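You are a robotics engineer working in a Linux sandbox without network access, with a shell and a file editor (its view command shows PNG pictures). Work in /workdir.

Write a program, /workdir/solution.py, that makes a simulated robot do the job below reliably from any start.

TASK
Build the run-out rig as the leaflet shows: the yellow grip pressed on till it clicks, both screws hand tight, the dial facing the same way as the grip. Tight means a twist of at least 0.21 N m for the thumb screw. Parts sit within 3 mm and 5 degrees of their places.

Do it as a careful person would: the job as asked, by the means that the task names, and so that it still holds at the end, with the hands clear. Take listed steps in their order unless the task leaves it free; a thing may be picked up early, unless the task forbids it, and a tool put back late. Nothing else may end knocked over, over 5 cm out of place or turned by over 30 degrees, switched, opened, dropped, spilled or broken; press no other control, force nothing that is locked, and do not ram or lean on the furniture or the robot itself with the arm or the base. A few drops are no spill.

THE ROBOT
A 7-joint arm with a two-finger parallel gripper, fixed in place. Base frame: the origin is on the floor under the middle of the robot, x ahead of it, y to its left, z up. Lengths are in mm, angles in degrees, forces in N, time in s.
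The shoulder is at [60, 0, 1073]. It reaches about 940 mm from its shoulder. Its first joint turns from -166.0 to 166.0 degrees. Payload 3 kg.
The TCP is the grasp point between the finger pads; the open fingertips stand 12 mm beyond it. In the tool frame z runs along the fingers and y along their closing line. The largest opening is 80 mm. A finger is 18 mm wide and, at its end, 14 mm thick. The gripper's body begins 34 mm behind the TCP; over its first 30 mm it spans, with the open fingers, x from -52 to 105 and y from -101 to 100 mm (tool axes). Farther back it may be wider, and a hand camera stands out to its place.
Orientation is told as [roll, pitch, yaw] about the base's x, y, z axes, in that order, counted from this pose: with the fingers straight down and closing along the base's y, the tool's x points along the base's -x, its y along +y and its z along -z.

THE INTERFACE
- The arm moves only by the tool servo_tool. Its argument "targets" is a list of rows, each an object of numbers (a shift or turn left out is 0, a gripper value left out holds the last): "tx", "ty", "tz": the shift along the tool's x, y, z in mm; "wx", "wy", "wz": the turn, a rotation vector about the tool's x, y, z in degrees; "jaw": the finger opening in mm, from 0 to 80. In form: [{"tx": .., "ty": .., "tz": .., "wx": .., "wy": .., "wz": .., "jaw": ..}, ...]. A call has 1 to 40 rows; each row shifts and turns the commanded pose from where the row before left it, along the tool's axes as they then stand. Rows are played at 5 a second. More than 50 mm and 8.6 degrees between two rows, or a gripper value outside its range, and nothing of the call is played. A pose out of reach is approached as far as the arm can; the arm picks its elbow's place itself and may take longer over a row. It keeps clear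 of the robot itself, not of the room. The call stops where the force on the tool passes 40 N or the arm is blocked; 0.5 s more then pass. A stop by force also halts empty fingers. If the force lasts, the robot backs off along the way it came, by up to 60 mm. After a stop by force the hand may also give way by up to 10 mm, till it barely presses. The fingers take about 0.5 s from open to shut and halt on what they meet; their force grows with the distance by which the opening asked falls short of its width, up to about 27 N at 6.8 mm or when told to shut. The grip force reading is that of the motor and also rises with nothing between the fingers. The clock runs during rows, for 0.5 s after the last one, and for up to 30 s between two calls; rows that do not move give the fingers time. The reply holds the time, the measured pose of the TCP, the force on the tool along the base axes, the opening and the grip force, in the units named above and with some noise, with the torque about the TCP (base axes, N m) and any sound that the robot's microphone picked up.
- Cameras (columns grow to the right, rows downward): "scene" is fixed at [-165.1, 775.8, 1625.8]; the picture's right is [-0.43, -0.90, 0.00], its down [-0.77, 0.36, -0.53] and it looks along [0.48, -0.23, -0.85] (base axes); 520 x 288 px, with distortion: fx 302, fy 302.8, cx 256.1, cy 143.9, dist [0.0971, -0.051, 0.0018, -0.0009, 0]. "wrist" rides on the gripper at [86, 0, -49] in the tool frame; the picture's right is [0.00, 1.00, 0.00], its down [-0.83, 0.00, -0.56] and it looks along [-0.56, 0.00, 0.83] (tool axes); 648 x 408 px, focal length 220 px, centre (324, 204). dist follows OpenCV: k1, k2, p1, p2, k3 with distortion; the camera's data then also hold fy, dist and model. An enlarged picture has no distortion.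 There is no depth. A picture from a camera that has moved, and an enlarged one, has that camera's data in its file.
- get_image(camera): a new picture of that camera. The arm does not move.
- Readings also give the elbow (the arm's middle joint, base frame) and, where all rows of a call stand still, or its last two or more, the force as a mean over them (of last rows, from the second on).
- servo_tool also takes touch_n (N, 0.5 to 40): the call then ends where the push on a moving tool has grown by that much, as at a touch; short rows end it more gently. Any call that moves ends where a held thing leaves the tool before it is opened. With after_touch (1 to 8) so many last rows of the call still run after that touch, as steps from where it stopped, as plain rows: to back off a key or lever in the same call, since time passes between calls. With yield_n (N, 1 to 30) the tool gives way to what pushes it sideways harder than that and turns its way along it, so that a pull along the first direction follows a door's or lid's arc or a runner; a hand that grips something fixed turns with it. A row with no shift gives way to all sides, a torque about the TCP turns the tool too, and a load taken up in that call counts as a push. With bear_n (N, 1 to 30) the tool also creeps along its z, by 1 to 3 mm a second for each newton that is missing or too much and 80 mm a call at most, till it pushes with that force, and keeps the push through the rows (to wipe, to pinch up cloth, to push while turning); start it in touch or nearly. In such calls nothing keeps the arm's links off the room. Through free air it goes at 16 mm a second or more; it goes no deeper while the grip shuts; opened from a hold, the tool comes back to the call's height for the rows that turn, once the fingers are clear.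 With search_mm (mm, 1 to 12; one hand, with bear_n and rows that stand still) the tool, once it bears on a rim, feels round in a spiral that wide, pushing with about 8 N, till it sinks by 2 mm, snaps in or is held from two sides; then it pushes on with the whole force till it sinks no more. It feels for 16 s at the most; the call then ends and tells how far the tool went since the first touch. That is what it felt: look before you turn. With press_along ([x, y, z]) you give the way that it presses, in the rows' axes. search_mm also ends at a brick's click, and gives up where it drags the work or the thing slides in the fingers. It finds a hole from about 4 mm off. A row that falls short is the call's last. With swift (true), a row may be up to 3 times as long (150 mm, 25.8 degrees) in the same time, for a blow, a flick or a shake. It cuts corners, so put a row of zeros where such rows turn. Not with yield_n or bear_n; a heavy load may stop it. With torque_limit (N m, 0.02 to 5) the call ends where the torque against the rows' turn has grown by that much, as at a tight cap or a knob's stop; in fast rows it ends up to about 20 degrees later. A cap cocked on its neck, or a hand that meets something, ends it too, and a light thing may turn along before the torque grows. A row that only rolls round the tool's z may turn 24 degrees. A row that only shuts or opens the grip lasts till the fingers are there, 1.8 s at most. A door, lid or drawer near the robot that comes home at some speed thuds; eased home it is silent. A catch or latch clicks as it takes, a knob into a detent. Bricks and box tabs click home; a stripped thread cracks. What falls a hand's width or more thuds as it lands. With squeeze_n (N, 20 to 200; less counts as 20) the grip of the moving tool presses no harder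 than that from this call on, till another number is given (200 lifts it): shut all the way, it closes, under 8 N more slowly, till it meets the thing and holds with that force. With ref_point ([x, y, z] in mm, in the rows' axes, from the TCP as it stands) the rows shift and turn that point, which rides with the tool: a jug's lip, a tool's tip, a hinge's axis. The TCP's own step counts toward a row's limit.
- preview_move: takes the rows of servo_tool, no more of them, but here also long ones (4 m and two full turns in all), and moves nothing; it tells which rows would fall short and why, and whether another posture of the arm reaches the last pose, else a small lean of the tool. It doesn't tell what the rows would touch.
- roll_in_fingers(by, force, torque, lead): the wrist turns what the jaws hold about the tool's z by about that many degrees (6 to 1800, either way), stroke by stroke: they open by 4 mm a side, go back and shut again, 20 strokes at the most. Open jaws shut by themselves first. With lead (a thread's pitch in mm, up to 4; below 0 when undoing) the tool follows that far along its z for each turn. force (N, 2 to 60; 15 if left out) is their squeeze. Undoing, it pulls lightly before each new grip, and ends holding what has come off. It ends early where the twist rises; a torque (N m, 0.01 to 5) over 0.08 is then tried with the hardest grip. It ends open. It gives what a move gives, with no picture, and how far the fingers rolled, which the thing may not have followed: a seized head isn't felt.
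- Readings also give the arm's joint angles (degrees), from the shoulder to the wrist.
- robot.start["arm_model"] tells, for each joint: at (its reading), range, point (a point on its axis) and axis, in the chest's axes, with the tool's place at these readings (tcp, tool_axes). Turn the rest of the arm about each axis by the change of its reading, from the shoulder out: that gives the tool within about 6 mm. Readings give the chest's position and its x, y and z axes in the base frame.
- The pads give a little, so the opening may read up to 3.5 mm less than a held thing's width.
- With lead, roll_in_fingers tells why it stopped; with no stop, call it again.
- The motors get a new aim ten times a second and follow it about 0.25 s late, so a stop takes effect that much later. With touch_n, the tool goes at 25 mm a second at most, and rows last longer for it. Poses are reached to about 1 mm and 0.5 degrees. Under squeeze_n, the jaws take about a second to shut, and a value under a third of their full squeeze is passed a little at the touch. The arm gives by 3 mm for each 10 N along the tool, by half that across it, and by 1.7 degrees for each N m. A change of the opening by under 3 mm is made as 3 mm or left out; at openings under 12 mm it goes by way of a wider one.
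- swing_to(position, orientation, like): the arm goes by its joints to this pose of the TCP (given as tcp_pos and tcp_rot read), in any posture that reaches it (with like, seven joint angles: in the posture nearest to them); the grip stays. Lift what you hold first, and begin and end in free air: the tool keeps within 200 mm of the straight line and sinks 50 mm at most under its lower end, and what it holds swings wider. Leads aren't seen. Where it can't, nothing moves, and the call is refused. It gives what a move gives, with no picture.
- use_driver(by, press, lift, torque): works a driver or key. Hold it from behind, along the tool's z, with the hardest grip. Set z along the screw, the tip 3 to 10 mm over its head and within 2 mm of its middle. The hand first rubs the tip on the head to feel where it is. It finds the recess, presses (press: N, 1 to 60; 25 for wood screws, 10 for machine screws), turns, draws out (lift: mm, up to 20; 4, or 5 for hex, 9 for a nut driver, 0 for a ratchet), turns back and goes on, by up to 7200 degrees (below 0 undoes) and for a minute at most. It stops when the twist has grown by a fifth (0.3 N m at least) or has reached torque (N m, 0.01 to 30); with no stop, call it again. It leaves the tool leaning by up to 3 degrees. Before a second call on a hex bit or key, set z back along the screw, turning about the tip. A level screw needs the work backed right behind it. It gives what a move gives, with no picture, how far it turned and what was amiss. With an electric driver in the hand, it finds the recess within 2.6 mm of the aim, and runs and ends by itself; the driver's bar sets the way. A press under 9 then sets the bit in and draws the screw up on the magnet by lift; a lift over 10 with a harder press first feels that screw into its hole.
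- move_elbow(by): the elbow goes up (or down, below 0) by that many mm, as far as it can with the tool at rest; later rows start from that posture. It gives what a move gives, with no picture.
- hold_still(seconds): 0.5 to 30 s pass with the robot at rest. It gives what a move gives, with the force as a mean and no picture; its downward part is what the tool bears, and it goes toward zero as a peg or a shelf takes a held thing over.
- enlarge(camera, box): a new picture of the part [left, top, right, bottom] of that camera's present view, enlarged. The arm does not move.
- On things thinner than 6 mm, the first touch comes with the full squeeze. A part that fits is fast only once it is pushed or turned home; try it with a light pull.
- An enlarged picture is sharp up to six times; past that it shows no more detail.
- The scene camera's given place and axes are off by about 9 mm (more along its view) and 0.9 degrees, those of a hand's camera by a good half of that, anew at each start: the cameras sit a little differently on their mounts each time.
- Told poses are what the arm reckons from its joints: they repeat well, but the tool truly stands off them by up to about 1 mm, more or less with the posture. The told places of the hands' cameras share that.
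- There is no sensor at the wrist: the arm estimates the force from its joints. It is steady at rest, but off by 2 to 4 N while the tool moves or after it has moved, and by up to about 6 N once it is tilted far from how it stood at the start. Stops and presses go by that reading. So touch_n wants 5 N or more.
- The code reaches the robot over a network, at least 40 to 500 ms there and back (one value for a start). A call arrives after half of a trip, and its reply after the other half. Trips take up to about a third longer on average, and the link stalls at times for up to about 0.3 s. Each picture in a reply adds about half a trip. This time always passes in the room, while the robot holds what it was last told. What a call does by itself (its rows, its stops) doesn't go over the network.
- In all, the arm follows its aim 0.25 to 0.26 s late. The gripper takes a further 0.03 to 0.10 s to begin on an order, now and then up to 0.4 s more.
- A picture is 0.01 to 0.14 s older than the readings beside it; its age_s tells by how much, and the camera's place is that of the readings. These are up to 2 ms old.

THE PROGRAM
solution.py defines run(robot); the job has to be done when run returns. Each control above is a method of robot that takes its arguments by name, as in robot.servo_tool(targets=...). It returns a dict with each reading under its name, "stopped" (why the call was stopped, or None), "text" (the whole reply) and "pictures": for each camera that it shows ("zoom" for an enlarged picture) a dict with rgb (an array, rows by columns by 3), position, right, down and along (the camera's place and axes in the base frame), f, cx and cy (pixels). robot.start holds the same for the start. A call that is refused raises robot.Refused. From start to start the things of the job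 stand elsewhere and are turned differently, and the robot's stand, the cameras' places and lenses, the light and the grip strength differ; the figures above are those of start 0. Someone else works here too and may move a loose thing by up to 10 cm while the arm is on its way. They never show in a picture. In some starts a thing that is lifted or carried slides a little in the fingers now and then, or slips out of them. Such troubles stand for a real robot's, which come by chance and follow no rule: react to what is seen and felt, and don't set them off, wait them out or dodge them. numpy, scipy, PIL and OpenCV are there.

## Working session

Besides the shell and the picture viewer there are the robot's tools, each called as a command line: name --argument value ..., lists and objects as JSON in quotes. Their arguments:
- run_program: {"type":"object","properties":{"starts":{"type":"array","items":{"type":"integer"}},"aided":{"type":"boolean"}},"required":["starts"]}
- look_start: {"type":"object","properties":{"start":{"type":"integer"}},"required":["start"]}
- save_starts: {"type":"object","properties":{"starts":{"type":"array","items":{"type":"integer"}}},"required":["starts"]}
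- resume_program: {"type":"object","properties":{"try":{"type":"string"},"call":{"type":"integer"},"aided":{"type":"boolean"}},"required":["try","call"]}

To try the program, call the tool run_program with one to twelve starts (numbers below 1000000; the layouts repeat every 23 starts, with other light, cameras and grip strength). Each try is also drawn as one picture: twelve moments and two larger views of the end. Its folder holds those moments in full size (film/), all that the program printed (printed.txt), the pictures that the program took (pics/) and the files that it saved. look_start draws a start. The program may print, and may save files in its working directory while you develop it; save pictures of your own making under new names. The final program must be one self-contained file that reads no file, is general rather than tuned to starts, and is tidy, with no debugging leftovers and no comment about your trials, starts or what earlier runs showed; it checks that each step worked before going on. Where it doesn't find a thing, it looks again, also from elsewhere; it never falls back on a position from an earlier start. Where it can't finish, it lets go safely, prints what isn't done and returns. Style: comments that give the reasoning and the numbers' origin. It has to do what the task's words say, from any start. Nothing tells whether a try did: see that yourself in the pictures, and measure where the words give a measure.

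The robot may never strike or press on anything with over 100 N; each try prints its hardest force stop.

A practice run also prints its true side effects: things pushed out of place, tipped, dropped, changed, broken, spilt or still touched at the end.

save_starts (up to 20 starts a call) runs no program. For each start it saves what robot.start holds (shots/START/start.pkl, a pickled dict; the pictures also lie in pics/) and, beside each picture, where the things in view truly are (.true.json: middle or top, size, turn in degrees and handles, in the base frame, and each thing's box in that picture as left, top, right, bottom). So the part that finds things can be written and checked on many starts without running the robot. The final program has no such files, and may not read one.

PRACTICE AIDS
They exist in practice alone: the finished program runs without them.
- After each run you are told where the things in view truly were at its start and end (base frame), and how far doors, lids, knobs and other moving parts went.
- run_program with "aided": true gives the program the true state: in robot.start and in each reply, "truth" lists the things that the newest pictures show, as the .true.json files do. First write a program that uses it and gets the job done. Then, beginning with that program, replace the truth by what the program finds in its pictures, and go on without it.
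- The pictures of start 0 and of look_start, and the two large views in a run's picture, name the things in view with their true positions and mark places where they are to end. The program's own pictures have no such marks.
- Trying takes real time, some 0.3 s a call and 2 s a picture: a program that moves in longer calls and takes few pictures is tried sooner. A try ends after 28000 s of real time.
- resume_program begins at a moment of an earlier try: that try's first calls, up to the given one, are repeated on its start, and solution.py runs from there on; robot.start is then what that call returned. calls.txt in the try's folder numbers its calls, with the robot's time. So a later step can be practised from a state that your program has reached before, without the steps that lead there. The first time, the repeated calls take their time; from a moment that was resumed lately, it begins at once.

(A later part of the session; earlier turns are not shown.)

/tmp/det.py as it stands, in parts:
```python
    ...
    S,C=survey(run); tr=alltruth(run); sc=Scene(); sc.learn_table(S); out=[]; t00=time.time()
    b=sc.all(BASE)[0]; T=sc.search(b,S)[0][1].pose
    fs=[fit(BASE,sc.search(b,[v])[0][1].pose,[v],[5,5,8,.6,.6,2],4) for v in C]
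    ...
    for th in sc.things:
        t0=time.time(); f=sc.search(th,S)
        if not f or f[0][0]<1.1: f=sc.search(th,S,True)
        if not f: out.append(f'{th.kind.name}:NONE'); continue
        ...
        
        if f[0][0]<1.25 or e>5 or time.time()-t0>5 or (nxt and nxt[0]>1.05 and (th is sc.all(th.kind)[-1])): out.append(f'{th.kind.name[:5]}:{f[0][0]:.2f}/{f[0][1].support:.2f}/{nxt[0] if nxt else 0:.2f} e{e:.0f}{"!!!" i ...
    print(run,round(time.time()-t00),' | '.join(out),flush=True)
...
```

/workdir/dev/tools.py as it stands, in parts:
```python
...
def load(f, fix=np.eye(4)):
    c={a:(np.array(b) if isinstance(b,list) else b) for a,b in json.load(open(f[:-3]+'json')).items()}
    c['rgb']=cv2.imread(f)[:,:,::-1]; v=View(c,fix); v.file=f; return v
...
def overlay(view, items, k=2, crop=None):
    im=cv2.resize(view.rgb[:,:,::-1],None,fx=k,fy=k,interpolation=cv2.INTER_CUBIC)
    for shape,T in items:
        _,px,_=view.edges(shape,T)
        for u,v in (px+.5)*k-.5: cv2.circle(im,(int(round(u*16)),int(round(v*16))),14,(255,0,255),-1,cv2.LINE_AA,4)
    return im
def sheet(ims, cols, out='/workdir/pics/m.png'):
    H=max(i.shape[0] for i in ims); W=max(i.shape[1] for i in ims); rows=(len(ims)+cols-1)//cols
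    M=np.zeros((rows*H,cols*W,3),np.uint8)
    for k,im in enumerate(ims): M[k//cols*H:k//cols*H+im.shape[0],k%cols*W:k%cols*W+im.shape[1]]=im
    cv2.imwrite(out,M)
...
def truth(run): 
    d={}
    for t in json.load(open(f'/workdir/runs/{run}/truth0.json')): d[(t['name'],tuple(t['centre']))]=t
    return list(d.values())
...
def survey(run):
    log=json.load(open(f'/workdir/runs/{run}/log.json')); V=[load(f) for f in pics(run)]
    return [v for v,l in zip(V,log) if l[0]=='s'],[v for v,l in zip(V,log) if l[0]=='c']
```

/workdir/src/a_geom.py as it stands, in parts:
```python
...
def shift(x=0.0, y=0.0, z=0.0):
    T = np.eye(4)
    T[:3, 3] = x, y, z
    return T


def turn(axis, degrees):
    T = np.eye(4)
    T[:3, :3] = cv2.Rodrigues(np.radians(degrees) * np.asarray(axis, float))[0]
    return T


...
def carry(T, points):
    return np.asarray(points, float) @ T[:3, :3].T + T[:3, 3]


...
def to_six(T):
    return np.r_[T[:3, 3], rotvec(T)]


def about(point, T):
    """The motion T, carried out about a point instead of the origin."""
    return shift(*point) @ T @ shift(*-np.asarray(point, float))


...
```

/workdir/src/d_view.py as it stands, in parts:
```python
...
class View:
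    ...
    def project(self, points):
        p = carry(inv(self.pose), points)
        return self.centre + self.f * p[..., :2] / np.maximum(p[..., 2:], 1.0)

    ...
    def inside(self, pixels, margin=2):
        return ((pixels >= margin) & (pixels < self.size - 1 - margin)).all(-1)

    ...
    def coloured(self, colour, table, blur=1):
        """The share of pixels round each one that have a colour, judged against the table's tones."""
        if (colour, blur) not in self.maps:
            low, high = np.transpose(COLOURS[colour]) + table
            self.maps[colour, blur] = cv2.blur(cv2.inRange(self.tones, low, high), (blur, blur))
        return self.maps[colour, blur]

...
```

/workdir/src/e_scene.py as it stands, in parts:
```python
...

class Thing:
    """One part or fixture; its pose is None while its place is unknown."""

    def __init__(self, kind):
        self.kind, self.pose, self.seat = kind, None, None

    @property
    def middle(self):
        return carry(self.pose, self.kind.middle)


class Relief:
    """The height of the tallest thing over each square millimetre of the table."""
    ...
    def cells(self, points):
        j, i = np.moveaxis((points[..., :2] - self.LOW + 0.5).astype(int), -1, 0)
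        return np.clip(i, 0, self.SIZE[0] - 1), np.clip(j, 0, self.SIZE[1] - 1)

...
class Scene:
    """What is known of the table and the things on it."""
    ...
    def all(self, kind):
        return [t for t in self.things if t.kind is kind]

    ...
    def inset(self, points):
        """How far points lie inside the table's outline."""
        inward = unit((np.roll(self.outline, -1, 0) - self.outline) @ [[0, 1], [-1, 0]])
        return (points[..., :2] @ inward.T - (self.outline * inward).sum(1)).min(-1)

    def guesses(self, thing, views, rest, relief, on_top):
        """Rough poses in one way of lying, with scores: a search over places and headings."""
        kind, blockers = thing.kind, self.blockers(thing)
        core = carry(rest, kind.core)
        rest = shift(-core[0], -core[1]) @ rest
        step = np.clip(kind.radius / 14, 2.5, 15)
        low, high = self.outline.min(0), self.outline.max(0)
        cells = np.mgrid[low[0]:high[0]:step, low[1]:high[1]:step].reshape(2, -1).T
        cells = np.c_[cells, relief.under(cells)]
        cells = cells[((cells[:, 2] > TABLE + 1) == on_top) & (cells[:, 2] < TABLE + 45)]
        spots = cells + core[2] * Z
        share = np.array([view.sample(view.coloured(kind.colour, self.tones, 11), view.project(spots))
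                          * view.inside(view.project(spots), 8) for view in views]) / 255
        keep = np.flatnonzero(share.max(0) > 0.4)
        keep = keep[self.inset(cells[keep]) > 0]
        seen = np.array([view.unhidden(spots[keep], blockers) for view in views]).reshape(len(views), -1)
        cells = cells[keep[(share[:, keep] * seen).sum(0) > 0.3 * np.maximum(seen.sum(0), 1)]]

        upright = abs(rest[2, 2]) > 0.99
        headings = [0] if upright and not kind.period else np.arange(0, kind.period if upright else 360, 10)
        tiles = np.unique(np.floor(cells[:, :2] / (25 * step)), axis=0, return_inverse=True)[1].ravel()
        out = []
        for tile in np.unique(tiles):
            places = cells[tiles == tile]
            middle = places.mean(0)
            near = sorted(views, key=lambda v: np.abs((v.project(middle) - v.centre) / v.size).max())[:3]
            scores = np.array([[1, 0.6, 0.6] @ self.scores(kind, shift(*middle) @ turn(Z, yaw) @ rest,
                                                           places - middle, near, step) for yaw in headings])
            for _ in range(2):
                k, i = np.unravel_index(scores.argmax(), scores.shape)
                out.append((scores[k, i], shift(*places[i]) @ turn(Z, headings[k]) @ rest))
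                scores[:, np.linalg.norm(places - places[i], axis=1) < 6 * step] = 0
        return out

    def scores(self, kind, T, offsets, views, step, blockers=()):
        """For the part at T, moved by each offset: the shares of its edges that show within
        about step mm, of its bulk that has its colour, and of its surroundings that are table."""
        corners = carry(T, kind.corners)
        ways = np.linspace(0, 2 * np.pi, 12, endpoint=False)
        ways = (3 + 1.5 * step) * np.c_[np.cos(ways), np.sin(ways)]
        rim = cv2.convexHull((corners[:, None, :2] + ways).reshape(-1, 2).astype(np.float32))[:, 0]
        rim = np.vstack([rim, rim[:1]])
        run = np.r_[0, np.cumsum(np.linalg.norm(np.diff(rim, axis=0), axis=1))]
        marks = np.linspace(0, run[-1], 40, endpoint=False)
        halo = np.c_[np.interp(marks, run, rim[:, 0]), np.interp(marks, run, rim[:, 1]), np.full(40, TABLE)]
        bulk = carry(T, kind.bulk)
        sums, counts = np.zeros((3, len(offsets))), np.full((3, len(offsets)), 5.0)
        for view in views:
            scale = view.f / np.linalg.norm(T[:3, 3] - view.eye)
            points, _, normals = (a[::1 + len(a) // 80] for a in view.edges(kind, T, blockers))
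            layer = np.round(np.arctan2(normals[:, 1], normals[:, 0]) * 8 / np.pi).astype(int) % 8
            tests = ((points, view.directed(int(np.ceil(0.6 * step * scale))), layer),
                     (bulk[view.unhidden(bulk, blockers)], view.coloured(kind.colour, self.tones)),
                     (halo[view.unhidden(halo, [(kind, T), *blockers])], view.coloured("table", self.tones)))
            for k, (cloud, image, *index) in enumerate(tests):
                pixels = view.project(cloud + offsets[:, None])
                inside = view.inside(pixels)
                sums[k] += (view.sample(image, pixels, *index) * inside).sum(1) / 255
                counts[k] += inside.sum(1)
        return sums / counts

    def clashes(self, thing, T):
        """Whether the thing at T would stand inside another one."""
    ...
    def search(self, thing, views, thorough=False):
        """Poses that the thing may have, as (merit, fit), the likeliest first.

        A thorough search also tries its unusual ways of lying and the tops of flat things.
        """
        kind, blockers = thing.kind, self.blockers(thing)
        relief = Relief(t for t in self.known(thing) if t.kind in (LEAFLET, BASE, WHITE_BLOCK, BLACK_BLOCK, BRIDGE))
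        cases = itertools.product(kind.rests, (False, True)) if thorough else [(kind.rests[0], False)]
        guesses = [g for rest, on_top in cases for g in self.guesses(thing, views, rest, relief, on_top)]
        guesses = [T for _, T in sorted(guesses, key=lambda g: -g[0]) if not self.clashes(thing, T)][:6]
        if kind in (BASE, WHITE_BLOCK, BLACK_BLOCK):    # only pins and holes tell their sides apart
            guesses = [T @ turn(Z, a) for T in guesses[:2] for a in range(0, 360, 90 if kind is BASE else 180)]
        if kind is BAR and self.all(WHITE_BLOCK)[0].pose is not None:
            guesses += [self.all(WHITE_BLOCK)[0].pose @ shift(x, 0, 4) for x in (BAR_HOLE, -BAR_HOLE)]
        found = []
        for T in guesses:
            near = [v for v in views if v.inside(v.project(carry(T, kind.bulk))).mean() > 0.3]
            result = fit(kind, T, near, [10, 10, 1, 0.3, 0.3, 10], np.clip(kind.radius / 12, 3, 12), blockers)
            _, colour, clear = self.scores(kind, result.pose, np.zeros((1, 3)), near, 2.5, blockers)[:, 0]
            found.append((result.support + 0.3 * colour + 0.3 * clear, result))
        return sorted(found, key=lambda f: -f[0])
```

```bash
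cat /tmp/o1 /tmp/o2; top -bn1 | head -12
```

```text
[-2.76 -4.2   0.6   0.25  0.5  -0.03] [0.93 1.61 1.2  1.23] [0.83 0.84 0.78 0.81]
010_start0 52 leafl:0.67/0.45/0.66 e-1 2s | dial:1.31/0.79/0.91 e1 6s | bush:1.25/0.76/0.50 e1 0s | test :1.02/0.62/1.01 e155!!! 9s | vee b:1.34/0.83/1.05 e2 5s | thumb:1.30/0.79/1.11 e1 8s | thumb:1.11/0.57/0.99 e10!!! 8s
[ 0.78 -2.13 -8.19 -0.11  0.   -0.37] [1.02 1.91 0.89 1.53] [0.84 0.78 0.79 0.83]
010_start1 59 leafl:0.78/0.47/0.74 e-1 2s | white:1.42/0.88/1.07 e-1 2s | dial:1.37/0.83/0.96 e2 6s | test :1.17/0.75/1.09 e418!!! 10s | thumb:1.40/0.83/1.30 e2 9s | thumb:1.30/0.75/1.00 e1 9s
[-1.26  4.75  1.13  0.2   0.37  0.07] [0.92 0.97 0.98 0.99] [0.84 0.76 0.81 0.82]
010_start2 58 leafl:1.14/0.76/1.12 e6!!! 1s | white:1.48/0.93/1.09 e1 2s | bridg:1.16/0.69/1.02 e14!!! 1s | dial:1.30/0.79/0.85 e1 6s | test :1.13/0.76/1.08 e444!!! 10s | vee b:1.41/0.89/1.41 e1 5s | vee b:1.41/0.89/0.96 e1 5s | thumb:1.21/0.66/1.18 e1 9s | thumb:1.18/0.68/1.07 e2 9s
[-0.45  0.62 -3.04  0.17  0.26 -0.37] [1.15 0.44 0.96 1.14] [0.85 0.79 0.78 0.81]
010_start4 60 leafl:1.25/0.80/1.12 e-1 1s | dial:1.20/0.69/0.82 e1 7s | test :1.02/0.53/1.00 e324!!! 10s | vee b:1.45/0.94/1.41 e2 5s | vee b:1.41/0.90/0.81 e2 5s | thumb:1.32/0.82/1.27 e1 9s | thumb:1.27/0.73/0.84 e1 9s
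[ 3.06 -0.35 -5.53  0.6  -0.39  0.4 ] [0.84 0.49 1.2  0.25] [0.85 0.76 0.79 0.8 ]
010_start5 51 leafl:1.28/0.79/1.06 e-1 1s | black:1.49/0.92/1.09 e-1 1s | bridg:1.08/0.65/0.99 e2 3s | dial:1.31/0.79/0.86 e2 5s | test :1.21/0.77/1.09 e396!!! 4s | vee b:1.42/0.90/1.39 e1 5s | vee b:1.39/0.88/1.02 e1 5s | thumb:1.34/0.80/1.25 e1 8s | thumb:1.25/0.70/0.94 e1 8s
[-0.02 -0.31  9.38  0.4   0.03  0.26] [1.07 2.46 1.19 1.4 ] [0.84 0.75 0.77 0.75]
010_start6 62 leafl:1.22/0.75/0.67 e-1 2s | bridg:1.10/0.61/1.03 e5 4s | dial:1.28/0.77/0.81 e1 9s | bush:1.23/0.69/0.47 e1 0s | pilla:1.19/0.63/0.73 e2 1s | test :1.11/0.58/1.00 e718!!! 4s | vee b:1.38/0.86/1.35 e1 5s | vee b:1.35/0.81/0.90 e2 5s | thumb:1.31/0.80/1.31 e1 10s | thumb:1.31/0.81/1.05 e1 9s
[-4.08  0.77  9.81 -0.28 -0.1   0.17] [0.66 1.22 1.03 0.46] [0.8  0.81 0.79 0.78]
010_start7 77 leafl:0.92/0.49/0.73 e-1 2s | dial:1.35/0.84/0.89 e1 10s | pilla:1.04/0.76/0.82 e1 1s | test :1.14/0.68/1.11 e330!!! 4s | vee b:1.41/0.89/1.40 e1 6s | vee b:1.40/0.88/1.03 e1 6s | thumb:1.33/0.80/0.94 e1 10s | thumb:1.30/0.86/0.97 e2 25s
[ 5.4  -0.28 -8.01  0.29 -0.27  0.25] [1.04 2.07 0.54 0.81] [0.83 0.81 0.8  0.82]
010_start8 63 leafl:0.88/0.52/0.77 e-1 2s | dial:1.32/0.79/0.72 e2 7s | bush:1.17/0.68/0.53 e0 0s | pilla:1.23/0.67/1.19 e1 0s | pilla:1.19/0.65/0.62 e2 0s | test :1.01/0.77/1.00 e1 11s | vee b:1.36/0.83/1.33 e1 5s | vee b:1.33/0.85/0.93 e1 5s | thumb:1.40/0.84/1.29 e1 9s | thumb:1.29/0.74/0.90 e1 9s
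[-0.97  0.63  0.85  0.4   0.09 -0.32] [0.89 2.2  1.46 0.54] [0.82 0.77 0.81 0.81]
011_start10 70 leafl:0.68/0.33/0.65 e-1 2s | black:1.51/0.95/1.06 e1 1s | dial:1.32/0.82/0.84 e1 8s | test :1.09/0.63/1.07 e263!!! 11s | vee b:1.42/0.90/1.34 e2 7s | vee b:1.34/0.86/0.99 e2 7s | thumb:1.33/0.76/1.28 e1 11s | thumb:1.28/0.72/1.01 e2 11s
[-5.43 -3.86  7.59 -0.08 -0.03  0.29] [0.97 1.06 0.73 1.05] [0.86 0.82 0.83 0.84]
010_start32 68 leafl:0.82/0.52/0.72 e-1 2s | bridg:1.23/0.74/0.96 e5 1s | dial:1.32/0.79/0.94 e2 11s | test :1.21/0.69/1.16 e672!!! 4s | vee b:1.37/0.85/1.36 e2 6s | vee b:1.36/0.88/0.94 e1 6s | thumb:1.39/0.85/1.30 e1 11s | thumb:1.30/0.78/0.94 e1 11s
[ 1.17 -2.31 -2.43  0.23  0.05  0.19] [0.91 1.26 0.86 0.84] [0.81 0.78 0.79 0.8 ]
011_start16 58 leafl:0.76/0.38/0.64 e-1 2s | white:1.37/0.83/1.06 e-1 2s | dial:1.28/0.85/0.80 e1 8s | bush:0.81/0.58/0.75 e333!!! 1s | pilla:1.20/0.70/0.76 e1 0s | test :0.97/0.49/0.96 e403!!! 10s | vee b:1.44/0.90/1.33 e1 5s | thumb:1.38/0.85/1.35 e1 7s | thumb:1.35/0.84/0.91 e1 7s
[ 3.49 -1.5  -0.91 -0.04  0.9  -0.35] [1.23 2.   1.1  0.86] [0.84 0.8  0.81 0.83]
010_start26 43 leafl:0.79/0.49/0.71 e11!!! 2s | grip:1.15/0.73/0.00 e2 0s | bush:1.23/0.67/0.66 e1 0s | pilla:1.17/0.62/0.60 e1 0s | test :1.11/0.68/1.01 e390!!! 3s | thumb:1.27/0.80/1.27 e2 7s | thumb:1.27/0.71/0.95 e1 8s
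[-3.18 -0.21 -5.17 -0.12 -0.68  0.17] [1.12 1.16 0.72 0.8 ] [0.83 0.81 0.8  0.83]
011_start11 60 white:1.48/0.94/1.10 e-1 2s | black:1.47/0.90/1.11 e2 1s | bridg:1.45/0.92/1.05 e3 1s | dial:1.17/0.64/0.71 e2 7s | grip:1.10/0.59/0.00 e2 1s | test :1.21/0.79/1.17 e356!!! 9s | vee b:1.42/0.91/1.42 e2 5s | thumb:1.33/0.80/1.25 e1 9s | thumb:1.25/0.71/1.02 e2 10s
[-0.04 -1.77 -2.29  0.02  0.17  0.26] [0.45 0.96 1.1  0.74] [0.77 0.81 0.8  0.83]
011_start12 69 leafl:0.77/0.34/0.74 e-1 2s | dial:1.29/0.76/0.96 e1 6s | bush:1.25/0.72/0.64 e1 0s | pilla:1.18/0.61/0.75 e1 0s | test :1.12/0.64/1.08 e601!!! 9s | thumb:1.31/0.85/0.86 e1 8s | thumb:1.08/0.55/1.01 e183!!! 22s
[-3.69 -5.35 13.14 -0.59 -0.55 -0.28] [1.04 1.57 0.5  0.45] [0.84 0.8  0.8  0.82]
011_start13 68 leafl:1.13/0.73/0.94 e-1 1s | bridg:1.43/0.91/1.09 e1 0s | dial:1.33/0.81/0.85 e2 6s | pilla:1.20/0.66/0.76 e1 0s | test :1.20/0.75/1.19 e302!!! 4s | vee b:1.39/0.87/1.37 e1 5s | vee b:1.37/0.85/0.95 e1 5s | thumb:1.32/0.78/0.94 e1 10s | thumb:1.03/0.54/0.98 e261!!! 24s
[-0.42 -6.7  -3.32  0.17  0.52 -0.43] [1.09 2.32 1.63 1.14] [0.84 0.85 0.8  0.82]
011_start14 72 leafl:0.97/0.57/0.95 e-1 2s | dial:1.13/0.65/0.95 e2 10s | test :1.01/0.44/1.00 e110!!! 11s | vee b:1.36/0.87/1.33 e2 6s | vee b:1.33/0.84/0.98 e1 6s | thumb:1.41/0.86/1.32 e2 10s | thumb:1.32/0.82/0.92 e1 10s
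[-0.6   1.96  0.35 -0.27  0.07  0.31] [0.67 1.17 0.54 1.23] [0.84 0.75 0.78 0.78]
011_start15 74 leafl:1.17/0.77/1.11 e-1 1s | dial:1.39/0.88/0.80 e1 7s | grip:1.10/0.77/0.00 e1 0s | test :0.99/0.56/0.97 e428!!! 10s | vee b:1.40/0.87/1.35 e0 5s | thumb:1.34/0.78/0.94 e1 9s | thumb:0.94/0.44/0.92 e56!!! 24s
[-1.47 -1.61 -9.78  0.15 -0.24 -0.16] [0.68 1.69 0.89 0.65] [0.84 0.78 0.77 0.79]
011_start17 67 leafl:0.98/0.70/0.77 e-1 2s | bridg:1.10/0.62/0.89 e3 3s | dial:1.23/0.69/1.02 e1 21s | bush:1.20/0.68/0.49 e1 0s | pilla:1.15/0.61/0.61 e1 0s | test :1.17/0.79/1.04 e282!!! 8s | thumb:1.36/0.81/1.32 e2 7s | thumb:1.32/0.87/0.73 e1 7s
top - 16:46:05 up  1:02,  0 users,  load average: 1.54, 1.77, 1.22
Tasks: 79 total, 1 running, 78 sleep, 0 d-sleep, 0 stopped, 0 zombie
%Cpu(s):  0.0 us,  0.0 sy,  0.0 ni,100.0 id,  0.0 wa,  0.0 hi,  0.0 si,  0.0 st 
MiB Mem :   3984.7 total,   3475.9 free,    345.8 used,    382.8 buff/cache     
MiB Swap:      0.0 total,      0.0 free,      0.0 used.   3639.0 avail Mem 

  PID USER      PR  NI    VIRT    RES    SHR S  %CPU  %MEM     TIME+ COMMAND
    1 root      10 -10   65388  13320  10072 S   0.0   0.3   0:08.75 process_a+
    2 root      20   0       0      0      0 S   0.0   0.0   0:00.00 kthreadd
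    3 root      20   0       0      0      0 S   0.0   0.0   0:00.00 pool_work+
    4 root       0 -20       0      0      0 I   0.0   0.0   0:00.00 kworker/R+
    5 root       0 -20       0      0      0 I   0.0   0.0   0:00.00 kworker/R+
```

```bash
cd /workdir && cat >> dev/tools.py <<'E'
def calibrated(run):
    S,C=survey(run); d=pickle.load(open(f'/tmp/scene_{run}.pkl','rb')); sc=Scene(); sc.tones,sc.outline,fix=d[-3:]
    for v in S+C: v.pose=v.told@fix
    return S,C,sc,d[:-3]
E
cat > /tmp/a.py <<'E'
exec(open('/workdir/dev/tools.py').read())
S,C,sc,d=calibrated('010_start26'); th=sc.things[0]
T=shift(800,97,740)@turn(Z,-95)
g=sorted(sc.guesses(th,S,LEAFLET.rests[0],Relief([]),False),key=lambda a:-a[0])
for s,G in g[:5]: print(round(s,2),to_six(G),sc.scores(LEAFLET,G,np.zeros((1,3)),S,15).T,sc.scores(LEAFLET,G,np.zeros((1,3)),S,3).T)
print(sc.scores(LEAFLET,T,np.zeros((1,3)),S,15).T,sc.scores(LEAFLET,T,np.zeros((1,3)),S,3).T, len(LEAFLET.bulk), LEAFLET.rests[0])
sheet([overlay(v,[(LEAFLET,T)],1) for v in S[4:7]]+[cv2.cvtColor(v.coloured('white',sc.tones),cv2.COLOR_GRAY2BGR)//2+cv2.cvtColor(v.coloured('table',sc.tones),cv2.COLOR_GRAY2BGR)//255*np.uint8([0,90,0]) for v in S[4:7]],3)
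E
python3 /tmp/a.py
```

```text
1.87 [ 810.19   89.98  740.     -0.     -0.   -100.  ] [[0.89 0.76 0.84]] [[0.65 0.76 0.51]]
1.65 [811.5 195.  740.   -0.   -0.  -90. ] [[0.69 0.67 0.7 ]] [[0.48 0.67 0.43]]
1.6 [ 795.19  -30.02  740.     -0.     -0.   -100.  ] [[0.64 0.58 0.69]] [[0.43 0.58 0.44]]
1.55 [789.81 120.02 740.     0.     0.    80.  ] [[0.5  0.8  0.66]] [[0.24 0.8  0.63]]
1.54 [890.42 -66.28 740.     0.     0.   160.  ] [[0.8  0.74 0.57]] [[0.37 0.74 0.39]]
[[0.98 0.68 0.95]] [[0.95 0.68 0.94]] 40 [[1. 0. 0. 0.]
 [0. 1. 0. 0.]
 [0. 0. 1. 0.]
 [0. 0. 0. 1.]]
```

View /workdir/pics/m.png

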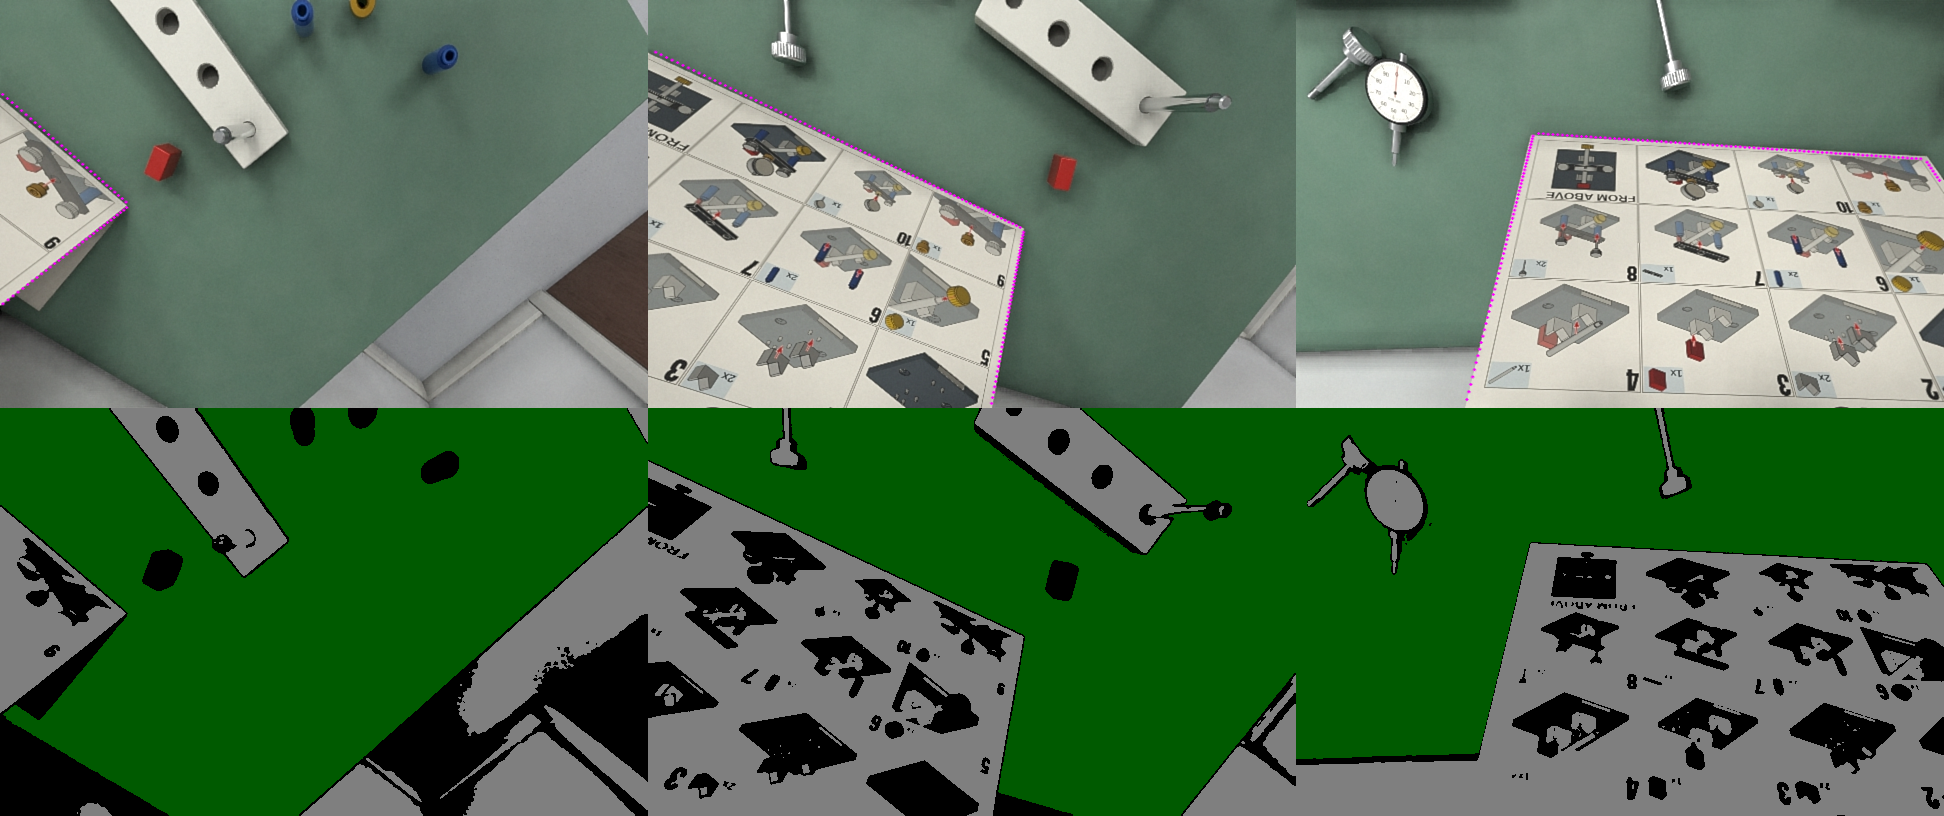

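```bash
cd /workdir && python3 - <<'E'
s=open('/workdir/src/e_scene.py').read()
a=s.index('        upright = abs(rest'); b=s.index('    def scores(')
s=s[:a]+'''        upright = abs(rest[2, 2]) > 0.99
        headings = [0] if upright and not kind.period else np.arange(0, kind.period if upright else 360, 12)
        tiles = np.unique(np.floor(cells[:, :2] / (30 * step)), axis=0, return_inverse=True)[1].ravel()
        out = []
        for tile in np.unique(tiles):
            places = cells[tiles == tile]
            middle = places.mean(0)
            near = nearest_views(views, middle)
            scores = np.array([WEIGHTS @ self.scores(kind, shift(*middle) @ turn(Z, yaw) @ rest, places - middle,
                                                     near[:2], step) for yaw in headings])
            for _ in range(2):
                k, i = np.unravel_index(scores.argmax(), scores.shape)
                out.append((scores[k, i], shift(*places[i]) @ turn(Z, headings[k]) @ rest, step))
                scores[:, np.linalg.norm(places - places[i], axis=1) < 6 * step] = 0
        return [g for g in out if g[0] > 0]

    def narrow(self, kind, T, views, step):
        """A rough pose, improved on ever finer grids."""
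        swing = 6.0
        while step > 1.3:
            step /= 2
            offsets = step * np.mgrid[-3:4, -3:4, 0:1].reshape(3, -1).T
            poses = [about(carry(T, kind.middle), turn(Z, k * swing)) @ T for k in (0, -0.5, 0.5, -1, 1)]
            scores = np.array([WEIGHTS @ self.scores(kind, P, offsets, views, step) for P in poses])
            k, i = np.unravel_index((scores - 1e-3 * np.linalg.norm(offsets, axis=1)).argmax(), scores.shape)
            T, swing = shift(*offsets[i]) @ poses[k], swing / 2
        return T

'''+s[b:]
s=s.replace("keep = keep[self.inset(cells[keep]) > 0]","keep = keep[self.inset(cells[keep]) > 12 - kind.radius / 3]")
s=s.replace("step = np.clip(kind.radius / 14, 2.5, 15)","step = np.clip(kind.radius / 14, 3, 15)")
s=s.replace("np.zeros((3, len(offsets))), np.full((3, len(offsets)), 5.0)","np.outer([0, 0, 3.0], np.ones(len(offsets))), np.full((3, len(offsets)), 5.0)")
a=s.index('        guesses = [T for _, T in sorted')
s=s[:a]+'''        guesses = [g for g in sorted(guesses, key=lambda g: -g[0]) if not self.clashes(thing, g[1])][:5]
        poses = [self.narrow(kind, T, nearest_views(views, T[:3, 3]), step) for _, T, step in guesses]
        if kind in (BASE, WHITE_BLOCK, BLACK_BLOCK):    # only pins and holes tell their sides apart
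            poses = [T @ turn(Z, a) for T in poses[:2] for a in range(0, 360, 90 if kind is BASE else 180)]
        return self.rate(thing, poses, views)

    def rate(self, thing, poses, views):
        """Fits the thing from each pose; gives (merit, fit) pairs, the best first."""
        kind, blockers, found = thing.kind, self.blockers(thing), []
        for T in poses:
            near = [v for v in views if v.inside(v.project(carry(T, kind.bulk))).mean() > 0.1]
            result = fit(kind, T, near, [5, 5, 1, 0.3, 0.3, 5], 2.5, blockers)
            _, colour, clear = self.scores(kind, result.pose, np.zeros((1, 3)), near, 2.5, blockers)[:, 0]
            found.append((result.support + 0.3 * colour + 0.3 * clear, result))
        return sorted(found, key=lambda f: -f[0])
'''
s=s.replace('''class Thing:''','''WEIGHTS = np.array([1, 0.6, 0.6])      # of edges, colour and surroundings in a rough search


def nearest_views(views, point):
    """The three views that have a point nearest to their middle."""
    return sorted(views, key=lambda v: np.abs((v.project(point) - v.centre) / v.size).max())[:3]


class Thing:''')
open('/workdir/src/e_scene.py','w').write(s)
s=open('/tmp/det.py').read()
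a=s.index("    b=sc.all(BASE)"); b=s.index("    for v in S+C")
s=s[:a]+"    fix=pickle.load(open(f'/tmp/scene_{run}.pkl','rb'))[-1]\n"+s[b:]
s=s.replace("f=sc.search(th,S)\n","f=sc.search(th,S) if th.kind is not BAR else sc.rate(th,[sc.all(WHITE_BLOCK)[0].pose@shift(x,0,4) for x in (-75,75)],S)\n")
s=s.replace("f[0][0]<1.1: f=","f[0][0]<(1.05 if th.kind is not BAR else 0.7): f=").replace("f[0][0]<1.25 or e>5 or time.time()-t0>5","f[0][0]<1.2 or e>4 or time.time()-t0>8")
open('/tmp/det.py','w').write(s)
E
export OMP_NUM_THREADS=1; python3 /tmp/det.py 0 1 2 4 5 6 7 8 10 > /tmp/o1 & python3 /tmp/det.py 9 16 3 11 12 13 14 15 17 > /tmp/o2; wait; cat /tmp/o1 /tmp/o2
```

```text
010_start0 33 leafl:1.34/0.90/1.26 e-1 2s | test :1.17/0.79/0.78 e2 0s | vee b:1.34/0.83/1.07 e2 3s | thumb:1.16/0.59/0.98 e11!!! 6s
010_start1 37 leafl:1.27/0.77/1.14 e-1 2s | white:1.43/0.88/1.05 e-1 2s | test :1.19/0.79/0.52 e2 0s
010_start2 41 leafl:1.44/0.94/1.18 e1 2s | white:1.48/0.93/1.08 e1 2s
010_start4 43 leafl:1.46/0.94/1.15 e-1 2s | test :1.18/0.82/0.61 e2 0s | thumb:1.32/0.81/1.28 e1 8s | thumb:1.28/0.73/0.92 e1 8s
010_start5 32 leafl:1.43/0.92/1.19 e-1 1s | white:1.49/0.97/1.06 e1 2s | black:1.50/0.92/1.07 e-1 1s | dial:1.39/0.87/1.28 e1 5s
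010_start6 38 leafl:1.41/0.93/1.13 e-1 2s | dial:1.29/0.78/1.15 e1 6s | test :1.16/0.75/0.56 e2 0s
010_start7 37 leafl:1.40/0.93/1.17 e-1 2s | black:1.47/0.92/1.06 e0 1s | test :1.14/0.79/0.60 e1 0s
010_start8 38 leafl:1.44/0.94/1.11 e-1 2s | black:1.45/0.89/1.10 e-1 1s | bridg:1.37/0.83/1.06 e1 1s | dial:1.35/0.81/1.18 e2 5s | bush:1.18/0.68/0.54 e0 0s | pilla:1.19/0.63/0.29 e2 0s | test :1.19/0.76/0.63 e1 0s
011_start10 36 leafl:1.41/0.93/1.09 e-1 2s | test :1.17/0.80/0.63 e3 0s
010_start32 41 leafl:1.36/0.88/1.16 e-1 2s
011_start16 29 leafl:1.31/0.82/1.10 e-1 1s | white:1.41/0.86/1.07 e-1 2s | bridg:1.38/0.85/1.06 e1 1s | bush:1.17/0.65/0.00 e1 1s | test :1.11/0.74/0.70 e2 0s
010_start26 33 leafl:1.41/0.90/1.25 e3 2s | grip:1.19/0.75/0.00 e1 0s | pilla:1.19/0.64/0.66 e1 1s | test :1.19/0.79/0.63 e1 0s
011_start11 39 leafl:1.42/0.94/1.22 e-1 2s | white:1.48/0.94/1.10 e-1 2s
011_start12 37 leafl:1.38/0.92/1.19 e-1 2s | black:1.47/0.90/1.14 e-1 1s | pilla:1.19/0.62/0.87 e1 1s | thumb:1.18/0.62/0.82 e8!!! 7s
011_start13 47 leafl:1.43/0.93/1.18 e-1 2s | white:1.19/0.68/1.04 e9!!! 2s | bridg:1.45/0.91/1.10 e1 1s | test :0.91/0.53/0.58 e9!!! 0s | thumb:1.02/0.47/1.01 e261!!! 19s
011_start14 34 leafl:1.36/0.88/1.20 e-1 2s | white:1.47/0.94/1.06 e1 2s | black:1.51/0.93/1.13 e1 1s | test :1.11/0.73/0.64 e2 0s | thumb:1.15/0.59/0.93 e10!!! 6s
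011_start15 33 leafl:1.44/0.95/1.19 e-1 3s | grip:1.10/0.76/0.00 e1 0s | test :1.15/0.78/0.46 e1 0s
011_start17 30 pilla:1.15/0.59/0.29 e1 0s
```

```bash
cd /workdir && cat > /tmp/a.py <<'E'
exec(open('/workdir/dev/tools.py').read())
ims=[]
for run,k in (('010_start0',15),('011_start12',15),('011_start14',15),('011_start13',2),('011_start13',-1)):
    S,C,sc,d=calibrated(run)
    for t,(n,p) in zip(sc.things,d): t.pose=p
    if k<0:
        P=max([np.array(t['centre']) for t in truth(run) if t['name']=='thumb screw'],key=lambda c:np.linalg.norm(c-sc.things[14].middle)); print(P)
    else: P=sc.things[k].middle
    for v in nearest_views(S,P)[:3]:
        u,w=np.clip(v.project(P),[70,50],[578,358]).astype(int); im=overlay(v,sc.blockers() if k>=0 else [],3); ims.append(im[3*w-150:3*w+150,3*u-210:3*u+210])
sheet([ims[3*j+i] for i in range(3) for j in range(5)],5)
E
python3 /tmp/a.py
```

```text
[298.  69. 749.]
```

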